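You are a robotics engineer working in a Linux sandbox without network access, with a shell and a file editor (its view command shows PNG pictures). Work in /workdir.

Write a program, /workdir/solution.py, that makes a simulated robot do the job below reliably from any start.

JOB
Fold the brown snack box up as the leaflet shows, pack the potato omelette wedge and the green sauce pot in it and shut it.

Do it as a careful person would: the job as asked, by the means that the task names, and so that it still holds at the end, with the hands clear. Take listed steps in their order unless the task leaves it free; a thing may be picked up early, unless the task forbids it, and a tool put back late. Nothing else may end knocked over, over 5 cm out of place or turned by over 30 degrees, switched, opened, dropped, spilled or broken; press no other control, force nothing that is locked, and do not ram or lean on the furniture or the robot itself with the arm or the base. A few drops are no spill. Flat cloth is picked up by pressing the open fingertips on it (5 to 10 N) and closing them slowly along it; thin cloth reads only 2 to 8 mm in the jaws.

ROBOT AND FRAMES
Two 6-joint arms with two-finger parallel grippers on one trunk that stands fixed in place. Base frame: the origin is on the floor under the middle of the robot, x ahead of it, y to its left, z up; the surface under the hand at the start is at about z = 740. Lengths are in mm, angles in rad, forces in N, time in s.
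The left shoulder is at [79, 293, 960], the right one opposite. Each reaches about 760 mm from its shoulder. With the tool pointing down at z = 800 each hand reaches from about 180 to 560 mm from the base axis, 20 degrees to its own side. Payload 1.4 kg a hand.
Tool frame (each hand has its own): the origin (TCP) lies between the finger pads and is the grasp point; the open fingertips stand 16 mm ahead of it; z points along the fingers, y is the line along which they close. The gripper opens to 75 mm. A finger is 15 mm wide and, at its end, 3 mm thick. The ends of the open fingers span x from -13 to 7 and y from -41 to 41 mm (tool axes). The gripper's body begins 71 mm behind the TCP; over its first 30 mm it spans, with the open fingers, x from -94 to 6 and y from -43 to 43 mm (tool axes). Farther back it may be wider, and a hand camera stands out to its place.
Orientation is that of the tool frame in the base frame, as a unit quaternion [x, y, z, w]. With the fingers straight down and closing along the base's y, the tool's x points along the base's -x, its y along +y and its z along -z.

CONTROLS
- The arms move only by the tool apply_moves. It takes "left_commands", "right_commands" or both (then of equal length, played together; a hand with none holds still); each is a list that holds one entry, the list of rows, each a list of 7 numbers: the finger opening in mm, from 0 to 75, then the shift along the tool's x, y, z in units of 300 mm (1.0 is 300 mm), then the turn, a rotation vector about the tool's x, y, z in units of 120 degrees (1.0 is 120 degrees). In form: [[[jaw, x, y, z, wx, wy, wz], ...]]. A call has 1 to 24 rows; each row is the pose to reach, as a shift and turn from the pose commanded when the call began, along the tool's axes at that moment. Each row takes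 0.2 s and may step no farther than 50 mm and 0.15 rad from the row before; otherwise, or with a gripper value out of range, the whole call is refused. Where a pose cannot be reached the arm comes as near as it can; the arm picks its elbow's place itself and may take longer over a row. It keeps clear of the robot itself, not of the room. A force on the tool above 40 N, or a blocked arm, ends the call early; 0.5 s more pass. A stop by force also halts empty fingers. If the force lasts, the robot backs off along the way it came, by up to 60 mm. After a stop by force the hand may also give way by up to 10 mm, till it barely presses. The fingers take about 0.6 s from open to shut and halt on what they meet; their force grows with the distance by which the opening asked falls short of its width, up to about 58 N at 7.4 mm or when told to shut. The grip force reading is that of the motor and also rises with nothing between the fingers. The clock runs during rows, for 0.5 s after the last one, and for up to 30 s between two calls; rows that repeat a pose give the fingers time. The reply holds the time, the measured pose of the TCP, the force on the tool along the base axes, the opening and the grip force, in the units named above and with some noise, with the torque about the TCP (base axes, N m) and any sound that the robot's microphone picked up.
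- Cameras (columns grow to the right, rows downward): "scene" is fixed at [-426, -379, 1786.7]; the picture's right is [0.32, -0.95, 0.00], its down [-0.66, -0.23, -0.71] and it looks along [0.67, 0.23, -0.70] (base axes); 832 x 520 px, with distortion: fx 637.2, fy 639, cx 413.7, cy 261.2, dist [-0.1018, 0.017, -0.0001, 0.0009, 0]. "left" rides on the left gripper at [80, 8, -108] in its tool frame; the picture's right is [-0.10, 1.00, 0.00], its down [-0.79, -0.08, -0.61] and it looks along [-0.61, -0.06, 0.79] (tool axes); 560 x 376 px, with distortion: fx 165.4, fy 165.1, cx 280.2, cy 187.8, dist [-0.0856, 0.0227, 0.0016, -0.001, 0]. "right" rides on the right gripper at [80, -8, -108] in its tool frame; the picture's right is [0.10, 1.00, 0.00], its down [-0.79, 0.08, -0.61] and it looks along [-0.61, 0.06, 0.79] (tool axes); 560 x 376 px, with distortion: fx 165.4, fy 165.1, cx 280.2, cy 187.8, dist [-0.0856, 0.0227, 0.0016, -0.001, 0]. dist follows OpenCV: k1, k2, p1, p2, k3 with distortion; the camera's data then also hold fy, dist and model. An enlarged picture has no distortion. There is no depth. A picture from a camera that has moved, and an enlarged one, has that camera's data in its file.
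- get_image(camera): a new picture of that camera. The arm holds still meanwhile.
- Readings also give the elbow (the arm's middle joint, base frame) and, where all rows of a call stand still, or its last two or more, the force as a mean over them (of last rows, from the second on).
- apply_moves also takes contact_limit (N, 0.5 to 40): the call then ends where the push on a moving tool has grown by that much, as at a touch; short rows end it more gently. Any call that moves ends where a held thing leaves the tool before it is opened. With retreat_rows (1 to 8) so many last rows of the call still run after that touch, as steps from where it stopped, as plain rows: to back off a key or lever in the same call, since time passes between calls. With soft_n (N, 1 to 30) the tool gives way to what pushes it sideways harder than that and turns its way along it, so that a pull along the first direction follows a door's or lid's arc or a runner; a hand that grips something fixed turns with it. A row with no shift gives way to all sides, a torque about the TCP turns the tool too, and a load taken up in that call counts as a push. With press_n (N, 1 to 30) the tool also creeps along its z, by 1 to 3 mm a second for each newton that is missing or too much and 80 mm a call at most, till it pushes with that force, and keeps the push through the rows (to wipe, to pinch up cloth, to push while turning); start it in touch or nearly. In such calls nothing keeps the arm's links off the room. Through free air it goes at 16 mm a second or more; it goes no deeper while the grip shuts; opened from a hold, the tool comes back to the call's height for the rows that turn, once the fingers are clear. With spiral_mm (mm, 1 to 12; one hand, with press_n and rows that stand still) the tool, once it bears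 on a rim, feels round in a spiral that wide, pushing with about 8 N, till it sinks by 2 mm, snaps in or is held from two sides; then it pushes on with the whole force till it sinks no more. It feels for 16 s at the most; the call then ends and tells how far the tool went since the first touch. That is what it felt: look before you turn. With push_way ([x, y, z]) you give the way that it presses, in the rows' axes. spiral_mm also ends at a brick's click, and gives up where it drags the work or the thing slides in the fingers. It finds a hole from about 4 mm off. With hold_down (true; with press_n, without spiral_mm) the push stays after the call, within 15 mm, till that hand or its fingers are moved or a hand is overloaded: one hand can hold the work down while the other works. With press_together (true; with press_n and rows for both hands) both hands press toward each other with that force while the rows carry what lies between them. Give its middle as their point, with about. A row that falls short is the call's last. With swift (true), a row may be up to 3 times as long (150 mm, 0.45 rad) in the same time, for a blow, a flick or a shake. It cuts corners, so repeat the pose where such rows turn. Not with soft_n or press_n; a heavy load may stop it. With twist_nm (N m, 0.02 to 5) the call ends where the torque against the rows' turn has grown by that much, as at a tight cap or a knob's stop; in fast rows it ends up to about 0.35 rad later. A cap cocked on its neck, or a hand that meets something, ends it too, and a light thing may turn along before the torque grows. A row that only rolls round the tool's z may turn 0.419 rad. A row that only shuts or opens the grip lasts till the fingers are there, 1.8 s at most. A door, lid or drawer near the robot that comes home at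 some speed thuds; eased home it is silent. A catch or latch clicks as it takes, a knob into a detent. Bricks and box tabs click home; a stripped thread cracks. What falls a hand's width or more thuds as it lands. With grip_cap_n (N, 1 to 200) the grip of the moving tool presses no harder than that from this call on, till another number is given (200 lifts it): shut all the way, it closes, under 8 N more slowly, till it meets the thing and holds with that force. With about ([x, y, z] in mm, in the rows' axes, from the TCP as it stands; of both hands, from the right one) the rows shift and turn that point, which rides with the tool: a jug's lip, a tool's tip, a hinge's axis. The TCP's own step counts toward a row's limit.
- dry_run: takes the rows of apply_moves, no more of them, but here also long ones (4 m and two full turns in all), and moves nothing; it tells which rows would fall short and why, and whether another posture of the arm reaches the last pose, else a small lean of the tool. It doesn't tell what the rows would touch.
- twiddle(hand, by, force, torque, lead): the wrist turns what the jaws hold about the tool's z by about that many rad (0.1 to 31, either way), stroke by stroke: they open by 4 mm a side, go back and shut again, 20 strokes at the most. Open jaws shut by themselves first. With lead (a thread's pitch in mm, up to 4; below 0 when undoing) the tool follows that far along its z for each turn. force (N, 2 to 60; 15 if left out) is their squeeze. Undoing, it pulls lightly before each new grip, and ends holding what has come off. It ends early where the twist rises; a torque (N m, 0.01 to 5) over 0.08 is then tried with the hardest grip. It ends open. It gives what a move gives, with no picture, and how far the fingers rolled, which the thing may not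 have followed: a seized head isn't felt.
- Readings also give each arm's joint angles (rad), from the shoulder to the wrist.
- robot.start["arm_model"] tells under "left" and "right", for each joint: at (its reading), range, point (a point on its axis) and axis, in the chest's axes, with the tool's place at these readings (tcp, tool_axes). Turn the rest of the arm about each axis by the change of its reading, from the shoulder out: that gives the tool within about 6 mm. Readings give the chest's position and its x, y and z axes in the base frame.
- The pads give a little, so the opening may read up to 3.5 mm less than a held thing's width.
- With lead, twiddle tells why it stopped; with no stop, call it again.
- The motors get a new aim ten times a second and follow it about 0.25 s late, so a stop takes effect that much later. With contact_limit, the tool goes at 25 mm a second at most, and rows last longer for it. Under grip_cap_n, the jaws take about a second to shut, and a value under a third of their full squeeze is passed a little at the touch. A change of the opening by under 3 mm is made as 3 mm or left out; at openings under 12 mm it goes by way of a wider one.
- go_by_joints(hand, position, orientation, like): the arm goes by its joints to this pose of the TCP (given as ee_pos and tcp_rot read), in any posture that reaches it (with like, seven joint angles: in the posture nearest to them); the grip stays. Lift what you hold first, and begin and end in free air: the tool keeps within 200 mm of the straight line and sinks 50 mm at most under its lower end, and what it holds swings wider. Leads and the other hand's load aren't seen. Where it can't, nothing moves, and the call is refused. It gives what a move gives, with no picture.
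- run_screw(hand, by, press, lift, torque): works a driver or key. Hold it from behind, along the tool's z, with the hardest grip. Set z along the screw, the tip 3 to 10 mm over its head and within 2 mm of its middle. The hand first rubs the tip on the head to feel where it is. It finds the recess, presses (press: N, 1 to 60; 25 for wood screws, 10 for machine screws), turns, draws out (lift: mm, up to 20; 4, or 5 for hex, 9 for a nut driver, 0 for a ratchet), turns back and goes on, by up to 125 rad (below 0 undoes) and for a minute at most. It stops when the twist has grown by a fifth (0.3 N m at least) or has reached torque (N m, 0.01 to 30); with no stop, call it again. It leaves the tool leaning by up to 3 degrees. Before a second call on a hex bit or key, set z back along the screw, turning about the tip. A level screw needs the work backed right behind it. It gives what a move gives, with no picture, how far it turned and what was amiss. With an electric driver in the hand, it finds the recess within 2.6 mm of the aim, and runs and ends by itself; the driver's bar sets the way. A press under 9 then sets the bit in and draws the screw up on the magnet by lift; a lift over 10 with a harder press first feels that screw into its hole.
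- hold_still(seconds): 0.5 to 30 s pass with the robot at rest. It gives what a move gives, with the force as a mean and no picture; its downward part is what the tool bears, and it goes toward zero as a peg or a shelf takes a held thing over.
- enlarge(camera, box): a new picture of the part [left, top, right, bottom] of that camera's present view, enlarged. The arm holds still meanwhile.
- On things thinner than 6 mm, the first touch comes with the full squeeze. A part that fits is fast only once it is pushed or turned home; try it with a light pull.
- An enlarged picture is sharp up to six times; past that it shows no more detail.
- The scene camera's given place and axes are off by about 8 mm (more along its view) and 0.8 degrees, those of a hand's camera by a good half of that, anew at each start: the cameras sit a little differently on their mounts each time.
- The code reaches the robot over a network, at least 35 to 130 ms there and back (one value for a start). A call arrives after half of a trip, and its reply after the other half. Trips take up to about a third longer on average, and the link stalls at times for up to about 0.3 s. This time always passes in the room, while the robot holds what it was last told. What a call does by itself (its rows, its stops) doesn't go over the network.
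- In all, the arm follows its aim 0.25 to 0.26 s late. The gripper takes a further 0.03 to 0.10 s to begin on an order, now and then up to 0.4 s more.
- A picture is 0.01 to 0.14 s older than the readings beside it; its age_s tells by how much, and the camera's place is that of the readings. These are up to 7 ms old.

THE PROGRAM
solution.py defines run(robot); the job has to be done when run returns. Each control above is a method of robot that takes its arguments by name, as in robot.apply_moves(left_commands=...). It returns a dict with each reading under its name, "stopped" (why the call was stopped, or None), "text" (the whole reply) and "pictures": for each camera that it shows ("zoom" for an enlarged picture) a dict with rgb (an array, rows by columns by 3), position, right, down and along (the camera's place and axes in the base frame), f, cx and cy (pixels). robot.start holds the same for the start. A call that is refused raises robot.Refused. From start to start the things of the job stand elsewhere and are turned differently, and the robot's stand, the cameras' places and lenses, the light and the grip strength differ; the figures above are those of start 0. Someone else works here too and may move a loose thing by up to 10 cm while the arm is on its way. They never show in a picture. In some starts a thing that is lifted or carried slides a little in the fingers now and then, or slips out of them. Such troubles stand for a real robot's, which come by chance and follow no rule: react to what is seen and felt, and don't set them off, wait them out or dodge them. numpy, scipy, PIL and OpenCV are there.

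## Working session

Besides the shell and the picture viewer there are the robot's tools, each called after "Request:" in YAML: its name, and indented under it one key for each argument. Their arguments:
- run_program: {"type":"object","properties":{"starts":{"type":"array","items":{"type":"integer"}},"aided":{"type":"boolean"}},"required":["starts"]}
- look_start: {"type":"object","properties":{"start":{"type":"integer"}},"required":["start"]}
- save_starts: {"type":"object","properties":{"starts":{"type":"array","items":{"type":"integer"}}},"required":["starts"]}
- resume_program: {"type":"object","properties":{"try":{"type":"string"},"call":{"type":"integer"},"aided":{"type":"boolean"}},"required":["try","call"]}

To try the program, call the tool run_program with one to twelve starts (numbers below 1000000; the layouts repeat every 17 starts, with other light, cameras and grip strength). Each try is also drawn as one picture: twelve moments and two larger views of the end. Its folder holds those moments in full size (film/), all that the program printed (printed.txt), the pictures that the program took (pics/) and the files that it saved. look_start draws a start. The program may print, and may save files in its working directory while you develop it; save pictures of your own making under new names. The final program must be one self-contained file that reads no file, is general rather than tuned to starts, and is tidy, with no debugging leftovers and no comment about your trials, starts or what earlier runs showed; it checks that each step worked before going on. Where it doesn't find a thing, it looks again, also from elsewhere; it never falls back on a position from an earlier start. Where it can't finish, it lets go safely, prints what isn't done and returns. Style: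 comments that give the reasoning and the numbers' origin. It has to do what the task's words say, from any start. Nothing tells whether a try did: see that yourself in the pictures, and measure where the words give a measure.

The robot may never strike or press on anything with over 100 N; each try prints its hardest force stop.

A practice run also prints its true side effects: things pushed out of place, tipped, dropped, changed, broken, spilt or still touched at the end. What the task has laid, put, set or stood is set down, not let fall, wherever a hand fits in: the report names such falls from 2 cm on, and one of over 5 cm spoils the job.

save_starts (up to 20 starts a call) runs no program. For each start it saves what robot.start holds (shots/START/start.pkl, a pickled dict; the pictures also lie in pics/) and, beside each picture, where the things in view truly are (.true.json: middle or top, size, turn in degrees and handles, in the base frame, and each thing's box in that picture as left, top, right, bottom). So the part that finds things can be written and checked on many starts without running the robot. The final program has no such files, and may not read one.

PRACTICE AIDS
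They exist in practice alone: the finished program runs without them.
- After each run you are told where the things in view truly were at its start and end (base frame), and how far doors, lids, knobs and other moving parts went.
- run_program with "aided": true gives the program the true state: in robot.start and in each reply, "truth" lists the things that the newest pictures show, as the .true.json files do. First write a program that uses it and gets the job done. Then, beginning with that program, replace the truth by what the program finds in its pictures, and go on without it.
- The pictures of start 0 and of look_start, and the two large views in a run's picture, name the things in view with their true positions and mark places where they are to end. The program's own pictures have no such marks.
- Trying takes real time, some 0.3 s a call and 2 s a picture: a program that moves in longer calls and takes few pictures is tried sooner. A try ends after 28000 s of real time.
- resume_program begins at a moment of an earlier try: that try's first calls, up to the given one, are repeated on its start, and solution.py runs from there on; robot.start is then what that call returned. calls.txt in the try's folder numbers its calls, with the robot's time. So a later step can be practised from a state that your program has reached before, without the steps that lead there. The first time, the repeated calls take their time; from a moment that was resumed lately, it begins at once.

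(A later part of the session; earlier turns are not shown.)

```bash
cd /workdir/src; cat g_job.py
```

```text
# ------------------------------------------------------------------ the job

# Card springs back by some 60 degrees, so each fold goes far past square and is held there for a while:
# the place along the crease, the angle, the seconds, and where the other hand may pin the blank.
BESIDE_WALLS = [(x, y) for x in (0, -25, 25) for y in (95, -100, -150)]
FOLDS = {
    'wall+': (-15, 159, 7, BESIDE_WALLS),
    'wall-': (15, 159, 7, BESIDE_WALLS),
    'flap': (0, 171, 10, [(x, y) for x in (0, -25, 25) for y in (-100, -140, -165)]),
}
RANGES = {'wall+': (0, 110), 'wall-': (0, 110), 'front': (0, 100), 'inner': (0, 130), 'back': (0, 94), 'lid': (-40, 96),
          'ear+': (-40, 104), 'ear-': (-40, 104), 'flap': (0, 108)}
LID_RANGES = {'back': (40, 94), 'lid': (-44, 70), 'flap': (66, 108)}
ALWAYS = slice(None)


class Job(Hands):
    """The leaflet's steps."""

    def __init__(self, robot):
        super().__init__(robot)
        self.tries = collections.Counter()
        self.missed, self.extra_tilt = [], collections.Counter()  # the pinches that have slipped, and what they taught
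        self.walls = ['wall+', 'wall-']
        self.prepared = self.set_back = False

    def prepare(self):
        # Straight up first, the arm that stands farther inward last, so that neither sweeps over the table.
        for arm in sorted(self.arms, key=lambda arm: -arm.side * arm.aim[1, 3]):
            self.travel(arm, self.raised(arm, arm.q[0]), 75)
            self.go_home(arm)
        self.survey()
        self.find_blank(self.overview)
        agree, sought = np.sum([self.fit(view, (22, 14, 8, 4, 3)) for view in self.overview], 0)
        if agree < .6 * sought:
            self.box = None
            raise Setback('the flat box is not to be seen')
        self.find_surroundings()
        for arm in self.arms:
            self.calibrate(arm)
        self.find_surroundings()
        self.choose_first_wall()
        self.prepared = True

    def choose_first_wall(self):
        """Begin with the side wall that needs the least shifting of the blank; once up, it is the handle."""
        self.walls.sort(key=lambda wall: -self.placement(self.lifting(wall), content=True)[1])

    def find_surroundings(self):
        self.find_leaflet(self.overview)
        self.find_table_edge(self.overview)
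        for name in GRIP:
            self.find_thing(name, self.overview, (520, 100), 340)

    def folding(self, name, angles):
        """The demand of fold."""
        along, peak, _, spots = FOLDS[name]
        states = [angles] + [{**angles, name: k} for k in (90, peak)]
        return [(folds(name, angles, along, peak), (holds(spots, states), ALWAYS))]

    def lifting(self, name):
        """The demands of lift and of the fold that follows."""
        later = [self.folding(name, {**self.angles, name: 12})] if name in FOLDS else []
        return [(pinches(name, self.angles, self.missed),)], *later

    def lift(self, name):
        """Nothing gets under a flat panel. So pinch it between its edge and the card behind its crease, and tip the hand."""
        plan = self.arrange(*self.lifting(name))
        arm, (path,), (out, hinge) = plan.arm, plan.paths, crease_frame(name)[0].T[:2, :3]
        top = math.degrees(distance(path[1], path[3])[1])
        posture = arm.name, name, plan.tag[2]
        T = about(path[1][:3, 3], hinge * rad(self.extra_tilt[posture])) @ path[1]
        self.press(arm, [path[0], T], 75, 17)
        self.unsure = {name: (0, 28)}
        arm.jaw = 44
        self.move(arm, [(T, 44, -17 * UP)], hold=4, grip_cap_n=7)
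        width = arm.opening
        T = shift(T, out * (out @ (self.tips_in_box(arm) - T[:3, 3])))
        for tips, squeeze in ((range(1, 5), 7), ([4, 4, 4, 5, 6, 8, 10, *np.arange(top, 11, -3)[::-1], *[top] * 10], 12)):
            self.move(arm, [(about(T[:3, 3] - out * width / 2, -hinge * rad(k)) @ T, 44, -20 * UP) for k in tips], grip_cap_n=squeeze)
        held, T = arm.opening > 48, arm.aim
        arm.jaw = min(arm.opening + 7, 75)
        self.go(arm, [(T, arm.jaw, -8 * UP), (T, arm.jaw, -3 * UP), T, shift(T, 6 * UP), shift(T, 50 * UP)], hold=0, grip_cap_n=200)
        if not held:
            # The tilt shares the push between the fingers: too little and the outer one rides over the edge,
            # too much and the inner one slides across the crease.
            self.extra_tilt[posture] += .7 * (width > 69) - .7 * (width < 57)
            self.missed.append(plan.tag)
        self.expect(**{name: 12})
        self.inspect(self.unsure, 1)

    def sweep(self, arm, path, way, pushes):
        """Lead the shut fingertips in from outside and along a way of (pose, way out of the panel)."""
        first, out = way[0]
        self.approach(arm, path[0], 0)
        self.move(arm, [shift(first, 12 * out + 6 * UP), shift(first, 12 * out), first], step=10, hold=0)
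        # A crease resists most at the end; more push than it takes would make the fingertips run ahead.
        pushes = pushes[0] + (pushes[1] - pushes[0]) * np.linspace(0, 1, len(way)) ** 2
        self.move(arm, [(T, 0, -push * out) for (T, out), push in zip(way, pushes)])

    def fold(self, name):
        along, peak, seconds, _ = FOLDS[name]
        plan = self.arrange(self.folding(name, self.angles))
        arm, mate, (path, hold) = plan.arm, self.other(plan.arm), plan.paths
        self.go_home(arm)
        self.press(mate, hold, 50, 16)
        stages = [self.angles[name], *np.arange(peak, self.angles[name] + 3, -7)[::-1]]
        way = [fold_pose(name, {**self.angles, name: k}, along, path[0][:3, :3]) for k in stages]
        ear = name.replace('wall', 'ear')
        self.unsure = {name: RANGES[name]} | ({} if name == 'flap' else {ear: (-60, 20)})
        self.sweep(arm, path, way, (1, 4))
        self.wait(min(30, seconds * self.tries['fold', name]))
        self.move(arm, [T for (T, _), k in zip(way, stages) if k > 65][::-2], hold=0)
        self.expect(**{**dict.fromkeys(self.unsure, -20), name: 95})
        self.withdraw(arm)
        self.let_up(mate)
        self.inspect(self.unsure)

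    def fold_ear(self, name, peak=150):
        """The other hand holds the side wall just short of upright: beyond that the ear would catch on the floor."""
        wall, side = name.replace('ear', 'wall'), 1 if name == 'ear+' else -1
        upright = {**self.angles, wall: 88}
        plan = self.arrange([(ear_pushes(name, upright, peak), (wall_grips(wall, upright), ALWAYS))])
        arm, mate, (path, (over, grip)) = plan.arm, self.other(plan.arm), plan.paths
        slant = side * cosd(self.angles[wall]) * X_WAY
        self.go_home(arm)
        self.approach(mate, shift(over, 50 * slant), 40)
        self.move(mate, [shift(grip, 20 * UP + 30 * slant), shift(grip, 4 * UP)], hold=0)
        self.move(mate, [(shift(grip, 4 * UP), 10), (grip, 3), (grip, 0, -4 * UP), (grip, 0, -10 * UP)], hold=3)
        self.expect(**{wall: 88})
        stages = [self.angles[name], *np.arange(peak, self.angles[name] + 3, -10)[::-1]]
        way = [ear_pose(name, {**upright, name: k}, path[0][:3, :3])[::2] for k in stages]
        self.unsure = {wall: (70, 110), name: RANGES[name]}
        self.sweep(arm, path, way, (1.5, 1.5))
        self.wait(min(30, 8 * self.tries['fold_ear', name]))
        self.move(arm, [T for (T, _), k in zip(way, stages) if k > 60][::-2], hold=0)
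        self.expect(**{name: 90})
        self.withdraw(arm)
        self.go_home(arm)
        self.expect(**{wall: 90})
        self.let_go(mate)
        self.inspect(self.unsure)

    def fold_front(self):
        """Front wall up and inner wall over in one stroke; then a press on the ridge sets the tabs in their slots."""
        pins = holds([(x, y) for x in (0, -25, 25) for y in (-25, -45)], [self.angles] * 2)
        plan = self.arrange([(front_strokes(self.angles, -35 * side), (pins, slice(1, None)),
                              (ridge_presses(self.angles, 64 * side), slice(-1, None))) for side in (1, -1)])
        arm, mate, (path, hold, ridge) = plan.arm, self.other(plan.arm), plan.paths
        self.go_home(arm)
        self.press(mate, hold, 50, 18)
        entry, way = front_path(self.angles, *plan.tag)
        self.approach(arm, entry[0], way[0][1])
        self.unsure = {'front': (0, 100), 'inner': (0, 130)}
        self.move(arm, [*entry[1:], way[0][0]], step=10, hold=0)
        for part in (way[:10], way[10:20], way[20:]):
            self.move(arm, [(T, jaw, -out) for T, jaw, out, _ in part], step=12, twist=.07, hold=0)
        self.heard = ''
        self.move(arm, [(path[-1], 12)])
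        self.move(arm, [(path[-1], 0)], hold=6, grip_cap_n=25)
        if not 2.5 < arm.opening < 12:
            raise Setback('the front wall is not between the fingers')
        self.expect(front=90, top=54, inner=126, **{'ear+': 90, 'ear-': 90})
        self.let_up(mate)
        for offset in (0, 1.5, -1.5, 3):
            if self.heard.count('click') < 2:
                self.press_ridge(mate, arm, shift(ridge, offset * Y_WAY))
        self.go_home(mate)
        # Unless the tabs hold it, the front wall springs back to about 52 degrees.
        clicked = 'click' in self.heard
        self.expect(**{'top': 88, 'inner': 92} if clicked else {'front': 52, 'top': 34, 'inner': 76})
        self.let_go(arm, 40 if clicked else 75)
        self.inspect({'front': (20, 100)} if clicked else self.unsure)
        self.latched = bool(self.angles['front'] > 80 and clicked)
        if self.latched:
            self.expect(**dict.fromkeys(('wall+', 'wall-', 'front'), 90))

    def press_ridge(self, arm, holder, path):
        """The tabs snap in at about 24 N, provided that the other hand's grip lets the inner wall slide."""
        self.approach(arm, path[0], 0)
        T, across = path[1], path[1, 1, 3]
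        self.move(arm, [shift(T, 8 * UP), shift(T, 3 * UP), T])
        self.go(holder, [(holder.aim, 0)], hold=4, grip_cap_n=4)
        # Should the fingertips slip off and strike the box's floor, the grip still holds and the press can be repeated.
        with contextlib.suppress(Setback):
            for force in range(4, 37, 4):
                self.move(arm, [(T, 0, -force * UP)], hold=3)
                # The ridge gives way inward; the readings follow that, and the arm's bending, by 1 mm for every 8 N.
                _, y, z = self.tips_in_box(arm)
                lag = across - 1 - force / 8 - y
                if self.heard.count('click') >= 2 or z < 46 or lag > 4:
                    break
                T = shift(T, np.clip(.6 * lag, -2, 2) * Y_WAY)
            self.move(arm, [(T, 0, -force / 2 * UP), T], hold=0)
        self.go(holder, [(holder.aim, 0)], hold=4, grip_cap_n=25)
        self.go(arm, [shift(arm.aim, 45 * UP)])

    def raise_lid(self):
        """The creases of back wall and lid stay where they are put, so this goes on from wherever they are."""
        steps, states = [], [self.angles]
        for below, back, lid, strokes, step in ((8, 14, 6, flap_lifts, self.lift_lid), (56, 58, 10, lid_raises, self.push_lid),
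                                                (999, *OPEN.values(), lid_grips, self.stand_back_wall)):
            if slope(self.angles) < below:
                steps.append((step, strokes, strokes(states[-1])))
                states.append({**self.angles, 'back': back, 'lid': lid})
        plan = self.arrange([(wall_handles('front', *states), *((strokes, slice(2, 3)) for *_, strokes in steps))],
                            *self.shutting(states[-1]))
        holder, arm = plan.arm, self.other(plan.arm)
        self.go_home(arm)
        self.grip_wall(holder, plan.paths[0])
        self.go(holder, [(holder.aim, 0, -6 * UP)])
        for step, strokes, _ in steps:
            step(arm, self.choose(arm, strokes(self.angles)))
        self.let_go(holder)
        self.inspect(self.unsure)

    def lift_lid(self, arm, path):
        self.approach(arm, path[0], 36)
        self.unsure = {**LID_RANGES, 'back': (0, 30), 'lid': (-10, 30)}
        self.move(arm, [path[1], (path[1], 0)], hold=6, grip_cap_n=15)
        self.move(arm, path[2:], step=15, hold=5)
        self.move(arm, [path[3], (path[3], 30), path[3], path[3] @ pose(-50 * UP)], hold=2, grip_cap_n=200)
        self.expect(back=14, lid=6)
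        self.inspect(self.unsure, 2, arm)
        if slope(self.angles) < 8:
            raise Setback('the lid has not come off the table')

    def push_lid(self, arm, path):
        self.approach(arm, shift(path[0], 60 * UP), 0)
        self.unsure = {**LID_RANGES, 'back': (0, 80), 'lid': (-10, 80)}
        self.move(arm, [path[0], shift(path[1], -25 * Y_WAY), *path[1:]], step=10, hold=3)
        self.move(arm, [shift(path[-1], [0, -50, 10])], step=15)
        self.expect(back=58, lid=10)
        self.inspect(self.unsure, 2, arm)
        if slope(self.angles) < 56:
            raise Setback('the lid has not come up')

    def stand_back_wall(self, arm, path):
        """The two creases take 3 to 7 N at the back wall's top; what is left of the push sets it on its stop."""
        holder = self.other(arm)
        self.approach(arm, path[0], 30)
        self.unsure = LID_RANGES
        self.move(arm, [path[1], (path[1], 0)], step=10, hold=5, grip_cap_n=30)
        way = [(T, 0, push * (Y_WAY - .45 * UP)) for T, push in zip([*path[1:-1], *[path[-2]] * 4], (2, 3, 3, 4, 4, 5, 6, 7.5, 9))]
        back = [(holder.aim, 0, -self.box[:3, 1] * push[1] - 6 * UP) for *_, push in way]
        self.go_together({arm: self.in_base(way), holder: back}, step=4, twist=.04, hold=6)
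        self.go_together({arm: [arm.aim] * 3, holder: [(holder.aim, 0, -6 * UP)] * 3}, hold=0)
        self.expect(**OPEN)
        self.move(arm, [(path[-2], 30), *path[-2:]], step=12, grip_cap_n=200)

    def flap_edge(self):
        return apply(panel_frames(self.angles)['flap'], [0, -294.6, 0])

    def pack(self, name):
        """The pot goes into one half and the wedge into the other, clear of the strip that the flap will take."""
        if name not in self.things:
            self.seek(name)
        if self.in_box(name):
            return self.packed.add(name)
        places = np.array([pose([x, y, CARD], turn(z=yaw)) for x in (-41, -34, -27, 27, 34, 41) for y in (-15, -3, 9)
                           for yaw in range(0, 360, 30 if name == 'pot' else 15) if name == 'wedge' or abs(x) > 30])
        outline = apply(places, FOOTPRINT[name])
        room = np.minimum(72 - abs(outline[..., 0]), np.minimum(38 - outline[..., 1], outline[..., 1] + 52)).min(1)
        for other in self.packed:
            room = np.minimum(room, footprint_distance(other, inv(self.box) @ self.things[other], outline).min(1) - 8)
        if not self.carry(name, places[room > 0], -.5 * np.minimum(room[room > 0], 8)):
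            return self.park(name, [self.box])
        views = self.look_inside()
        self.find_thing(name, views, self.box[:3, 3], 100, CARD)
        if name in self.things and self.in_box(name):
            self.packed.add(name)

    def in_box(self, name):
        return np.less(abs(apply(inv(self.box), self.things[name][:3, 3])[:2]), (70, 50)).all()

    def look_inside(self):
        T = pose([0, 50, 230] - ANY @ CAMERA[:3, 3], ANY)[ANY @ [-sind(18), 0, cosd(18)] @ unit([0, -50, -230]) > cosd(16)]
        T = np.concatenate([shift(T, [x, 0, z]) for x in (0, -25, 25) for z in (0, 40)])
        plan = self.best_plan(self.box, [(Strokes([T], 0, [self.angles]),)], effort=1)
        self.go_home(self.other(plan.arm))
        self.travel(plan.arm, self.box @ plan.paths[0][0], 0)
        views = [self.snap(plan.arm)]
        self.follow(views)
        return views

    def shutting(self, angles):
        """The demands of lower_lid and tuck_flap."""
        lowered = {**angles, 'back': 91, 'lid': 33}
        return ([(front_stops(angles, lowered), (corner_leads(angles), slice(1, 2)))],
                [(corner_pinches({**lowered, 'lid': 28}),)])

    def lower_lid(self):
        """The creases take 0.1 N m. Until the lid slopes enough to be pushed downward, that would slide the box."""
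        plan = self.arrange(*self.shutting(self.angles))
        stopper, arm, (stop, path) = plan.arm, self.other(plan.arm), plan.paths
        self.go_home(arm)
        self.approach(stopper, stop[0], 0)
        self.move(stopper, [shift(stop[1], 15 * Y_WAY), stop[1]], step=10)
        self.approach(arm, path[0], 29)
        self.unsure = LID_RANGES
        # Bearing toward the back wall's middle turns neither crease and keeps the box from tipping forward.
        way = [(T, 29, 2.5 * unit([0, -62, 31] - T[:3, 3] * [0, 1, 1]) + .7 * Y_WAY) for T in path[1:-1]]
        self.move(arm, [path[1], way[0]], step=8, hold=2)
        self.move(arm, way, step=8, twist=.05, hold=3)
        self.expect(back=91, lid=30)
        self.move(arm, path[-2:], step=15)
        self.move(stopper, [shift(stop[1], [0, 40, 20])], step=15)
        self.inspect(self.unsure)

    def tuck_flap(self):
        """Left to itself the flap would land on the front wall, so one hand keeps it bent in on the way down."""
        plan = self.arrange([(corner_pinches(self.angles),)])
        arm, (T, jaws, states) = plan.arm, corner_path(self.angles, *plan.tag)
        self.approach(arm, T[0], jaws[0])
        self.unsure = {'back': (83, 91), 'lid': (10, 95)}
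        self.move(arm, [T[1], (T[2], jaws[2])], step=8, hold=5, grip_cap_n=200)
        # A push straight down turns the lid without sliding the box.
        self.move(arm, [(step, jaws[2], -1.5 * UP) for step in T[2:-2]], step=5, twist=.05, hold=4)
        self.move(arm, [(T[-2], jaws[-2])], step=5, hold=3)
        self.expect(lid=states[-1]['lid'] - 4)
        self.move(arm, T[-1:])
        self.inspect(self.unsure)

    def press_lid(self):
        """The lid sinks between the side walls. With the flap outside it would stay 10 degrees or more short of level."""
        plan = self.arrange([(lid_presses(self.angles),)])
        arm, (path,) = plan.arm, plan.paths
        self.approach(arm, path[0], 0)
        self.unsure = {'back': (83, 91), 'lid': (50, 96)}
        self.move(arm, [shift(path[1], 10 * UP)], hold=0)
        self.move(arm, [path[1], *((T, 0, -1.5 * UP) for T in path[2:])], step=5, hold=3)
        # The flap only just fits, so the fingertips draw the lid along until the back wall is square; that takes 1.7 N.
        way = 62 * rad(90 - self.angles['back']) * (abs(90 - self.angles['back']) > 1.5)
        T = shift(path[-1], (self.tips_in_box(arm) - path[-1, :3, 3]) * [1, 1, 0] + way * Y_WAY)
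        for force in (3, 5, 6):
            if self.tips_in_box(arm)[2] > T[2, 3] + 1.5 or way and force < 6:
                self.move(arm, [(T, 0, 1.7 * np.sign(way) * Y_WAY - force * UP)], hold=3)
        self.expect(back=91, lid=89)
        arm.aim = arm.tips()
        self.let_up(arm)
        self.inspect(self.unsure)

    def lift_or_fold(self, name):
        """At 7 degrees a panel's edge is 7 mm up, enough for a fingertip; if one has missed it, ask for more."""
        return self.lift if self.angles[name] < (10 if self.tries['fold', name] else 7) else self.fold, name

    def next_step(self):
        """What the leaflet and the job call for, given what was last seen: a method and its arguments."""
        angles = self.angles
        if not self.prepared:
            return self.prepare,
        if not self.latched:
            for wall in self.walls:
                if angles[wall] < 90 - 2 * self.tries['fold', wall] and angles[wall.replace('wall', 'ear')] < 45:
                    return self.lift_or_fold(wall)
                # The inner wall's edge is eased off the table early: later the ears leave the hand no room to tip.
                if angles['front'] + angles['top'] + angles['inner'] < (7 if angles['ear+'] < 45 else 4):
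                    return self.lift, 'inner'
            for ear in ('ear+', 'ear-'):
                if angles[ear] < 72:
                    return self.fold_ear, ear
            return self.fold_front,
        if len(self.packed) < len(GRIP):
            if angles['flap'] < 85 and slope(angles) < 8:
                return self.lift_or_fold('flap')
            if angles['back'] < 88 - 2 * self.tries['raise_lid',] or self.flap_edge()[1] > 4 * self.tries['raise_lid',] - 56:
                return self.raise_lid,
        for name in GRIP:
            if name not in self.packed:
                return self.pack, name
        level = 178.5 - min(self.tries['press_lid',], 4)
        for step, reached in ((self.lower_lid, 108), (self.tuck_flap, 157), (self.press_lid, level)):
            if slope(angles) < reached:
                return step,

    def hands_off(self):
        """Get both hands clear without dropping anything."""
        if self.load:
            arm, name, taken = self.load
            if arm.opening > GRIP[name][0] - 15:
                self.travel(arm, shift(taken, 100 * UP), pace=.5)
                self.go(arm, [shift(taken, 15 * UP), taken], step=8, hold=2)
                self.release_load(arm)
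            self.load = None
        for arm in self.arms:
            if self.box is not None and arm.aim[2, 3] < TABLE + 190:
                # A front wall that has not latched spreads, and would wedge itself between half-open fingers.
                self.let_go(arm, min(75, arm.opening + (75 if 'front' in self.unsure and arm.opening > 2.5 else 16)))
        for arm in self.arms:
            self.go_home(arm)

    def recover(self):
        """After a setback, look at everything afresh."""
        self.hands_off()
        if self.prepared:
            self.survey()
            agree, sought = self.measure(self.overview, self.unsure) if self.unsure else self.follow(self.overview)
            if agree < .7 * sought:
                self.find_box_anew()
            for name in set(GRIP) - self.packed:
                self.find_thing(name, self.overview, (520, 100), 340)
            if self.unsure:
                self.inspect(self.unsure)
            self.latched = bool(self.latched and self.angles['front'] > 78)
        self.set_back = False

    def find_box_anew(self):
        """Search the whole table for the box, and try all the creases that are free to move."""
        ranges = {name: span for name, span in RANGES.items() if not self.latched or name in LID_RANGES}
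        before, fits = (self.state(), self.spread), []
        for box in self.box, match(self.overview, by_colour(like_card), box_pattern(self.angles), (400, -80), 320, 8, range(0, 360, 5))[0]:
            self.set_state(before[0])
            self.box, self.spread = box, before[1].copy()
            self.doubt(BOX_PART, [15, 15, 5])
            self.follow(self.overview)
            fits.append((*self.measure(self.overview, ranges), self.state(), self.spread))
        agree, sought, x, spread = max(fits, key=lambda fit: fit[0])
        x, self.spread = (x, spread) if agree > .5 * sought else before
        self.set_state(x)
        if agree <= .5 * sought:
            self.tries['recover',] += 6
            raise Setback('the box is not to be made out')

    def work(self):
        for step, *arguments in iter(lambda: (self.recover,) if self.set_back else self.next_step(), None):
            key = step.__name__, *arguments
            self.tries[key] += 1
            if self.tries[key] > (20 if self.set_back else 12 if step == self.lift else 7):
                return
            self.variety = 0 if step == self.lift else max(self.tries[key] - 2, 0)  # lift keeps its own account
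            try:
                step(*arguments)
            except Setback as why:
                print(f"{' '.join(key)}: {why}")
                self.set_back = True

    def not_done(self):
        shut = self.latched and self.next_step() is None
        missing = [] if self.latched and self.angles['back'] > 80 else ['the box is not folded up']
        missing += [f'the {name} is not packed' for name in GRIP if name not in self.packed]
        return missing + ([] if shut else ['the lid is not shut'])


def run(robot):
    job = Job(robot)
    job.work()
    for _ in range(3):
        with contextlib.suppress(Setback):
            job.hands_off()
            break
    print('Not done: ' + ', '.join(job.not_done()) if job.not_done() else 'Done.')
```

```bash
cd /workdir/src; cat d_eyes.py
```

```text
# ------------------------------------------------------------------ pictures

def small(d):
    return pose(d[:3], rot(d[3:]))


def colours_of(rgb):
    """Yellowness, redness and brightness; the first two are ratios of the channels, which shade does not change."""
    red, green, blue = np.moveaxis(np.log(cv2.GaussianBlur(rgb.astype('f4'), (0, 0), .7) + 8), -1, 0)
    return np.dstack([2 * green - red - blue, red - green, green])


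class View:
    """One picture of a hand camera, with the posture in which it was taken."""

    def __init__(self, picture, arm, mate):
        self.arm, self.q, self.slack = arm, arm.q.copy(), arm.slack(arm.q, arm.way)
        told = pose(picture['position'], nearest_rotation([picture[k] for k in ('right', 'down', 'along')]))
        self.mount = inv(arm.nominal(arm.q)[0] @ CAMERA) @ told
        self.focal = np.array([picture['f'], picture.get('fy', picture['f'])])
        self.centre = np.array([picture['cx'], picture['cy']]) - .5
        self.lens = picture.get('dist', np.zeros(5))
        self.size = np.array(picture['rgb'].shape[1::-1])
        self.colours = colours_of(picture['rgb'])
        # Spheres that stand for whatever of the robot may be in the way.
        self.spheres = np.r_[hand_points(FINE, arm.tips(), arm.opening), arm_points(mate, mate.tips(), mate.opening)]
        self.radii = np.r_[FINE[:, 3] + 3, ARM_RADII + 15]

    def moved(self, T):
        """The view that this camera would have with the shut fingertips at that pose."""
        view = copy.copy(self)
        view.q, view.slack = self.arm.posture(T)[0], 0
        view.spheres, view.radii = hand_points(FINE, T, 0), FINE[:, 3] + 6
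        return view

    def camera(self, errors=None):
        errors = self.arm.errors if errors is None else errors
        return self.arm.real(self.q, errors, self.slack)[0] @ CAMERA @ small(errors[6:12]) @ self.mount

    def pixels(self, points):
        """Project points given in the camera's axes."""
        x, y = np.moveaxis(np.clip(points[..., :2] / np.maximum(points[..., 2:], 1e-3), -2.6, 2.6), -1, 0)
        k1, k2, p1, p2, k3 = self.lens
        r = x * x + y * y
        scale = 1 + r * (k1 + r * (k2 + r * k3)) + 2 * (p1 * y + p2 * x)
        return np.stack([x * scale + p2 * r, y * scale + p1 * r], -1) * self.focal + self.centre

    def within(self, pixels, margin=2):
        return ((pixels > margin) & (pixels < self.size - 1 - margin)).all(-1)

    def read(self, pixels):
        return cv2.remap(self.colours, pixels.astype('f4'), None, cv2.INTER_LINEAR, borderMode=cv2.BORDER_REPLICATE)

    def unhidden(self, points):
        """Whether the robot leaves the line of sight to these points free."""
        eye = self.camera()[:3, 3]
        rays, offsets = points - eye, self.spheres - eye
        along, length = unit(rays) @ offsets.T, norm(rays)[..., None]
        hit = (along > 0) & (along < length) & ((offsets ** 2).sum(1) - along ** 2 < self.radii ** 2)
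        beam = [eye[0] + rays[..., 0] * np.clip((z - eye[2]) / (rays[..., 2] - 1e-9), 0, 1) for z in (793, 859)]
        return ~hit[..., norm(offsets) > 55].any(-1) & (np.minimum(*beam) > 176)

    def sample(self, points):
        """The colours at a grid of points in the base frame, and which of them are in sight."""
        local = apply(inv(self.camera()), points)
        pixels = self.pixels(local)
        return self.read(pixels), self.within(pixels) & (local[..., 2] > 20) & self.unhidden(points)


# Each of these turns yellowness and redness, relative to the card's, into 1 for yes and -1 for no.
def like_card(yellow, red, light):
    return 1.8 - np.maximum(abs(yellow) / .03, abs(red) / .05)


def like_drawing(yellow, red, light):
    return (yellow + .06) / .025


def like_floor(yellow, red, light):
    return (red - yellow - .18) / .04


def like_pot(yellow, red, light):
    return np.minimum(yellow - .05, -.2 - red) / .08


def like_wedge(yellow, red, light):
    return np.minimum(np.minimum(yellow + red - .11, red - .03), (light + 1.3) / 3) / .05


def like_lit_wedge(yellow, red, light):
    return np.minimum(like_wedge(yellow, red, light), (light + .55) / .15)


def by_colour(test):
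    """A gauge tells for a view and a grid of points how well each passes a test, and which are in sight."""
    def gauge(view, points):
        colours, seen = view.sample(points)
        return np.clip(test(*np.moveaxis(colours - view.arm.card, -1, 0)), -1, 1), seen
    return gauge


def agreement(views, gauge, points):
    """The gauge's verdict on a grid of points, as a mean over the views that see them; 0 where none does."""
    verdicts, seen = np.swapaxes([gauge(view, points) for view in views], 0, 1)
    return ((verdicts * seen).sum(0) / np.maximum(seen.sum(0), 1)).astype('f4')


def table_grid(middle, reach, cell):
    ticks = np.arange(-reach, reach + cell / 2, cell)
    return np.stack(np.meshgrid(middle[0] + ticks, middle[1] + ticks, [TABLE], indexing='ij'), -1)[:, :, 0]


def match(views, gauge, pattern, middle, reach, cell, yaws):
    """Slide and turn a pattern of (x, y, z, weight) over the table; give the best pose and its score.

    The score is 1 where all of the pattern is seen and agrees.
    """
    rim = math.ceil(norm(pattern[:, :2]).max() / cell)
    grid = table_grid(middle, cell * (reach // cell + rim), cell)
    levels = {z: agreement(views, gauge, grid + z * UP) for z in np.unique(pattern[:, 2])}
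    best = None, -1
    for yaw in yaws:
        score = 0
        for z, level in levels.items():
            own, kernel = pattern[pattern[:, 2] == z], np.zeros((2 * rim + 1,) * 2, 'f4')
            np.add.at(kernel, tuple(np.rint(own[:, :3] @ turn(z=yaw)[:2].T / cell).astype(int).T + rim), own[:, 3])
            score = score + cv2.matchTemplate(level, kernel, cv2.TM_CCORR) / abs(pattern[:, 3]).sum()
        score = cv2.GaussianBlur(score, (3, 3), .7)
        if score.max() > best[1]:
            peak = np.add(np.unravel_index(score.argmax(), score.shape), rim)
            best = on_table(*grid[tuple(peak)][:2], yaw), score.max()
    return best


def outline_pattern(polygons, z, band, cell):
    """A pattern that asks for the colour inside the polygons and against it in a band around them."""
    half = math.ceil((max(abs(p[:, :2]).max() for p in polygons) + band) / cell) + 1
    inside = np.zeros((2 * half + 1,) * 2, 'u1')
    for polygon in polygons:
        cv2.fillPoly(inside, [np.rint((polygon[:, 1::-1] / cell + half) * 16).astype(int)], 1, shift=4)
    outside = (cv2.distanceTransform(1 - inside, cv2.DIST_L2, 5) * cell <= band) & (inside == 0)
    cells = np.argwhere(inside | outside)
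    return np.c_[(cells - half) * cell, np.full(len(cells), z), 2.0 * inside[tuple(cells.T)] - 1]


def box_pattern(angles):
    """Points all over the panels, at heights rounded to 20 mm."""
    points, frames = [], panel_frames(angles)
    for name, corners in OUTLINES.items():
        grid = np.meshgrid(*(np.arange(low + 4, high, 10) for low, high in zip(corners.min(0), corners.max(0))), [0])
        points.append(apply(frames[name], np.stack(grid, -1).reshape(-1, 3)))
    x, y, z = np.concatenate(points).T
    return np.c_[x, y, 20 * np.round(z / 20), np.ones(len(x))]


# ------------------------------------------------------------------ the box's edges in a picture

def edge_points(spacing=5):
    """Points along all outlines: panel, the crease that they lie on (0 for a cut edge), x, y, direction."""
    points = []
    for index, (name, corners) in enumerate(OUTLINES.items()):
        own = [k for k, other in enumerate(NAMES) if k and name in (other, PANELS[other][0])]
        for a, b in zip(corners, np.roll(corners, -1, 0)):
            for along in np.linspace(3, norm(b - a) - 3, int(norm(b - a) / spacing)) if norm(b - a) > 12 else ():
                p = a + unit(b - a) * along
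                crease = [k for k in own if abs(np.dot(p - PANELS[NAMES[k]][1], PANELS[NAMES[k]][2])) < .1]
                tab = 2 * (p[1] > 188 and 27 < abs(p[0]) < 62)  # the inner wall's two tabs stand out by 2
                points.append((index, max(crease, default=0), p[0], p[1] + tab, *unit(b - a)))
    return np.array(points)


EDGES = edge_points()
EDGE_PANEL, EDGE_CREASE = EDGES[:, :2].astype(int).T


def folded(frames, panels, points):
    return apply(np.array(list(frames.values()))[panels], points[:, None])[:, 0]


def panel_hits(frames, eye, points):
    """For each panel, how far along the line from the eye (0) to each point (1) it is met; inf for a miss."""
    hits = np.full((len(frames), len(points)), np.inf)
    for k, (name, frame) in enumerate(frames.items()):
        start = apply(inv(frame), eye)
        rays = apply(inv(frame), points) - start
        part = (CARD / 2 - start[2]) / (rays[:, 2] + 1e-9)
        offsets = (start[:2] + part[:, None] * rays[:, :2])[:, None] - OUTLINES[name]
        sides = np.roll(OUTLINES[name], -1, 0) - OUTLINES[name]
        inside = (sides[:, 0] * offsets[..., 1] >= sides[:, 1] * offsets[..., 0]).all(1) & (part > 0)
        hits[k, inside] = part[inside]
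    return hits


def silhouette(view, box, angles):
    """The edge points with no card before or behind them: panel, place on the blank, pixel, outward normal."""
    frames, to_camera = panel_frames(angles), inv(view.camera()) @ box
    eye, R = inv(to_camera)[:3, 3], np.array(list(frames.values()))[EDGE_PANEL, :3, :3]
    blank = np.c_[EDGES[:, 2:4], np.full(len(EDGES), CARD / 2)]
    P, along, face = folded(frames, EDGE_PANEL, blank), (R[..., :2] @ EDGES[:, 4:, None])[..., 0], R[..., 2]
    outward, side, reach = np.cross(along, face), unit(np.cross(along, P - eye)), norm(P - eye)
    facing = (side * outward).sum(1)
    side *= np.sign(facing)[:, None]
    blank[:, 2] += np.sign((side * face).sum(1)) * CARD / 2  # of the card's two faces, the one that shows outermost
    local = apply(to_camera, folded(frames, EDGE_PANEL, blank))
    pixels = view.pixels(local)
    normals = unit((view.pixels(local + along @ to_camera[:3, :3].T) - pixels)[:, ::-1] * [1, -1])
    normals *= np.sign(((view.pixels(local + side @ to_camera[:3, :3].T) - pixels) * normals).sum(1))[:, None]
    bend = np.abs([99] + [angles[name] for name in CREASES])[EDGE_CREASE]
    use = np.flatnonzero((local[:, 2] > 15) & view.within(pixels, 4) & (abs(facing) > .1) & (bend > 25))
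    beyond = P[use] + side[use] * np.maximum(2.5, 3 * reach[use] / view.focal[0])[:, None]
    hits = panel_hits(frames, eye, np.r_[beyond, P[use] + side[use] * 1.2]).min(0).reshape(2, -1)
    use = use[np.isinf(hits).all(0) & view.unhidden(apply(box, P[use]))]
    return EDGE_PANEL[use], blank[use], pixels[use], normals[use]


def find_edges(view, pixels, normals, reach):
    """Search along each normal for the step from card to something less yellow: its offset, and if found."""
    steps = np.arange(-reach - 4, reach + 5.0)
    line = pixels[:, None] + steps[:, None] * normals[:, None]
    C = sum(view.read(line + k * normals[:, None, ::-1] * [1, -1]) for k in range(-2, 3)) / 5 - view.arm.card
    inner, outer = (C[:, :-8] + C[:, 1:-7] + C[:, 2:-6]) / 3, (C[:, 6:-2] + C[:, 7:-1] + C[:, 8:]) / 3
    drop = inner[..., 0] - outer[..., 0]
    # The table is 0.1 less yellow than the card; the robot's black parts are told by their darkness.
    good = (drop > .045) & (abs(inner[..., 0] - .03) < .1) & (inner[..., 2] > -1.2) & (outer[..., 2] > inner[..., 2] - .9)
    strength = good * view.within(line[:, 4:-4]) * np.minimum(drop, .2) * (1 - .4 * (steps[4:-4] / reach) ** 2)
    rows, peak = np.arange(len(C)), strength.argmax(1)
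    # Sub-pixel place: how much of the window around the peak has the card's colour.
    profile = (C[rows[:, None], peak[:, None] + np.arange(9)] * ((inner - outer)[rows, peak] * [1, 2, 0])[:, None]).sum(-1)
    low, high = profile[:, 7:].mean(1, keepdims=True), profile[:, :2].mean(1, keepdims=True)
    share = np.clip((profile[:, 1:8] - low) / (high - low + 1e-9), -.2, 1.2)
    return steps[4:-4][peak] + share.sum(1) - 3.5, strength[rows, peak] > 0


# The filter's state: both arms' errors, the box's x, y and yaw, and the creases' angles.
ARM_PART, BOX_PART, ANGLE_PART = (np.arange(18), np.arange(18, 36)), np.arange(36, 39), np.arange(39, 49)
FOUND = .3  # a pattern scores 0.5 to 0.9 on its thing and up to about 0.2 elsewhere
JITTER = np.array([.3] * 3 + [.0012] * 3)  # what the arm model misses at each picture: mm and rad


class Eyes(Planner):
    """Keeps the estimates of the arms, the box and the things up to date from pictures."""

    def __init__(self, robot):
        super().__init__(robot)
        self.spread = np.diag(np.r_[ERROR_SPREAD, ERROR_SPREAD, [30, 30, 6], [.01] * 10] ** 2)

    def snap(self, arm):
        arm.view = View(self.robot.get_image(camera=arm.name)['pictures'][arm.name], arm, self.other(arm))
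        return arm.view

    def state(self):
        return np.r_[self.arms[0].errors, self.arms[1].errors, flat(self.box), [self.angles[n] for n in CREASES]]

    def set_state(self, x):
        for arm, part in zip(self.arms, ARM_PART):
            before = arm.real(arm.q_aim)[0]
            arm.errors = x[part]
            arm.aim = arm.real(arm.q_aim)[0] @ inv(before) @ arm.aim
        self.box, self.angles = on_table(*x[BOX_PART]), dict(zip(CREASES, x[ANGLE_PART]))

    def doubt(self, part, spread):
        self.spread[part, part] += np.square(spread)

    def expect(self, **creases):
        self.angles = {**self.angles, **creases}

    def fit(self, view, reaches=(14, 8, 4, 3)):
        """One iterated Kalman update from the box's silhouette; gives the edges that agree and those looked for."""
        start, x = np.r_[self.state(), np.zeros(6)], np.r_[self.state(), np.zeros(6)]
        prior = np.diag(np.r_[np.zeros(49), JITTER ** -2.0])
        prior[:49, :49] = np.linalg.inv(self.spread)
        own = ARM_PART[view.arm is self.arms[1]]

        def camera(x):
            return small(x[49:]) @ inv(view.camera(x[own])) @ on_table(*x[BOX_PART])

        def points(x):
            return folded(panel_frames(dict(zip(CREASES, x[ANGLE_PART]))), panels, blank)

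        def misses(to_camera, P):
            return ((view.pixels(apply(to_camera, P)) - seen) * normals).sum(1)

        for reach in reaches:
            panels, blank, pixels, normals = silhouette(view, view.camera() @ camera(x), dict(zip(CREASES, x[ANGLE_PART])))
            sought = len(panels)
            if sought < 8:
                return 0, sought
            offsets, found = find_edges(view, pixels, normals, reach)
            panels, blank, normals = panels[found], blank[found], normals[found]
            seen, to_camera, P = pixels[found] + offsets[found, None] * normals, camera(x), points(x)
            miss, J = misses(to_camera, P), np.zeros((len(P), len(x)))
            for k in np.r_[own, 36:55]:
                moved = x + 1e-5 * (np.arange(len(x)) == k)
                J[:, k] = ((misses(to_camera, points(moved)) if k in ANGLE_PART else misses(camera(moved), P)) - miss) / 1e-5
            step = np.zeros(len(x))
            for scale in reach / 2 / 1.5 ** np.arange(4) + .2:
                # An edge point is good to about 1 px; those far beyond the shrinking scale lose their say.
                weight = 1 / (1 + ((miss + J @ step) / scale) ** 2) ** 2
                information = J.T @ (J * weight[:, None]) + prior
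                step = -np.linalg.solve(information, J.T @ (weight * miss) + prior @ (x - start))
            x += step
        self.set_state(x[:49])
        self.spread = np.linalg.inv(information)[:49, :49]
        return (abs(miss + J @ step) < 1.2).sum(), sought

    def telling(self, view, names):
        """The information (per square degree) that the silhouette in a view would give on these creases.

        The box's place in the picture counts as unknown to 2 mm, and ten neighbouring points as one.
        """
        panels, blank, pixels, normals = silhouette(view, self.box, self.angles)
        count, to_camera = len(names), inv(view.camera()) @ self.box
        if len(panels) < 8:
            return np.zeros((count, count))
        moved = [folded(panel_frames({**self.angles, name: self.angles[name] + 1}), panels, blank) for name in names]
        moved += [folded(panel_frames(self.angles), panels, blank) + way for way in np.eye(3)]
        J = ((view.pixels(apply(to_camera, moved)) - pixels) * normals).sum(-1)[:, view.within(pixels, 20)]
        spread = np.linalg.inv(J @ J.T / 10 + np.diag([1e-4] * count + [.25] * 3))
        return np.linalg.inv(spread[:count, :count])

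    def find_blank(self, views):
        # Each camera has its own colour cast, so all colours are taken relative to the card's. The blank
        # covers about a fifth of the table in front of the robot and is the yellowest large thing there.
        for arm in self.arms:
            samples = [view.sample(table_grid((450, 0), 280, 8)) for view in views if view.arm is arm]
            colours = np.concatenate([colours[seen] for colours, seen in samples])
            ranks = np.argsort(colours[:, 0])[int(.87 * len(colours)):int(.95 * len(colours))]
            arm.card = np.median(colours[ranks], 0)
        pattern = outline_pattern(list(OUTLINES.values()), 0, 0, 8)
        self.box, score = match(views, by_colour(like_card), pattern, (400, -80), 320, 8, range(0, 360, 5))
        return score

    def find_leaflet(self, views):
        """By its three rows of three drawings; w is the height along the leaning sheet."""
        pattern = [(u + du, .452 * w + dy, .892 * w, weight) for w in (50, 140, 222) for dy in (-5, 5)
                   for columns, spots, weight in (((-135, 0, 133), (-16, -8, 0, 8, 16), 1), ((-200, -68, 66, 198), (-6, 6), -1))
                   for u in columns for du in spots]
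        pattern += [(u + du, .452 * w, .892 * w, -1) for w in (7, 98, 275) for u in (-135, 0, 133) for du in (-16, -8, 0, 8, 16)]
        leaflet, score = match(views, by_colour(like_drawing), np.array(pattern), (620, -200), 420, 7, range(-200, 20, 3))
        self.leaflet = leaflet if score > FOUND else None
        return score

    def find_table_edge(self, views):
        """The straight line near the box with most of the red floor just before it and least just behind it."""
        grid = table_grid(self.box[:3, 3], 360, 4)
        floor, best = np.maximum(agreement(views, by_colour(like_floor), grid), 0).ravel(), -1
        for angle in range(-70, 71):
            inward = np.array([cosd(angle), sind(angle)])
            counts, depths = np.histogram((grid[..., :2] @ inward).ravel(), inward @ self.box[:2, 3] + np.arange(-400, 40, 4), weights=floor)
            step = np.correlate(counts, [1] * 5 + [-1] * 5)
            if step.max() > best:
                best, self.edge = step.max(), (inward, depths[step.argmax() + 5])

    def wedge_gauge(self, view, points):
        """The wedge's top is told by its brightness. In shade it is as dark as its sides; there a point counts if both
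        ends of the upright through it have the wedge's colour, unless the box is behind, whose shaded card has it too.
        """
        lit, seen = by_colour(like_lit_wedge)(view, points)
        shaded = np.min([by_colour(like_wedge)(view, points - z * UP)[0] for z in (0, HEIGHT['wedge'] - 3)], 0)
        eye, local = (inv(self.box) @ view.camera())[:3, 3], apply(inv(self.box), points).reshape(-1, 3)
        hits = panel_hits(panel_frames(self.angles), eye, local).min(0).reshape(lit.shape)
        return np.where(np.isinf(hits), np.maximum(lit, shaded), lit), seen & (hits > 1)

    def find_thing(self, name, views, middle, reach, base=0):
        """Look for the pot by its green label or for the wedge; base is the height that it stands on."""
        gauge, yaws, size = (by_colour(like_pot), [0], .8) if name == 'pot' else (self.wedge_gauge, range(0, 360, 3), .95)
        cell = 4 if reach > 150 else 1.5
        pattern = outline_pattern([FOOTPRINT[name] * size], base + HEIGHT[name], 8, cell)
        place, score = match(views, gauge, pattern, middle, reach, cell, yaws)
        self.things.pop(name, None)
        if score > FOUND:
            self.things[name] = shift(place, base * UP)
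        return score

    def follow(self, views, shifted=1):
        """Fit the box to new pictures; if its edges are not where they were, search around for it."""
        views = sorted(views, key=lambda view: -len(silhouette(view, self.box, self.angles)[0]))
        self.doubt(BOX_PART, np.multiply([2, 2, .5], shifted))
        before = self.state(), self.spread
        agree, sought = np.sum([self.fit(view) for view in views], 0)
        if agree < .75 * sought:
            first = self.state(), self.spread
            self.set_state(before[0])
            self.spread = before[1].copy()
            self.doubt(BOX_PART, [15, 15, 5])
            x, y, yaw = flat(self.box)
            self.box = match(views, by_colour(like_card), box_pattern(self.angles), (x, y), 130, 8, yaw + np.arange(-40, 41, 5))[0]
            second = np.sum([self.fit(view, (22, 14, 8, 4, 3)) for view in views], 0)
            if second[0] > max(1.15 * agree + 5, .5 * second[1]):
                return second
            # A fit that most edges gainsay would only spoil what is known of the arms.
            x, self.spread = first if agree > .35 * sought else before
            self.set_state(x)
        return agree, sought

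    def scan(self, views, ranges):
        """Try creases at all angles in their ranges, and keep those whose outline is best borne out."""
        def support(trial):
            total = 0
            for view in views:
                _, _, pixels, normals = silhouette(view, self.box, {**self.angles, **trial})
                if len(pixels):
                    offsets, found = find_edges(view, pixels, normals, 5)
                    total += (found * 1.6 / (1 + (offsets / 3) ** 2) - .6).sum()
            return total - .02 * sum(abs(angle - self.angles[name]) for name, angle in trial.items())

        grid = itertools.product(*(np.arange(low, high + 1, 4.0) for low, high in ranges.values()))
        self.angles.update(max((dict(zip(ranges, angles)) for angles in grid), key=support))
```

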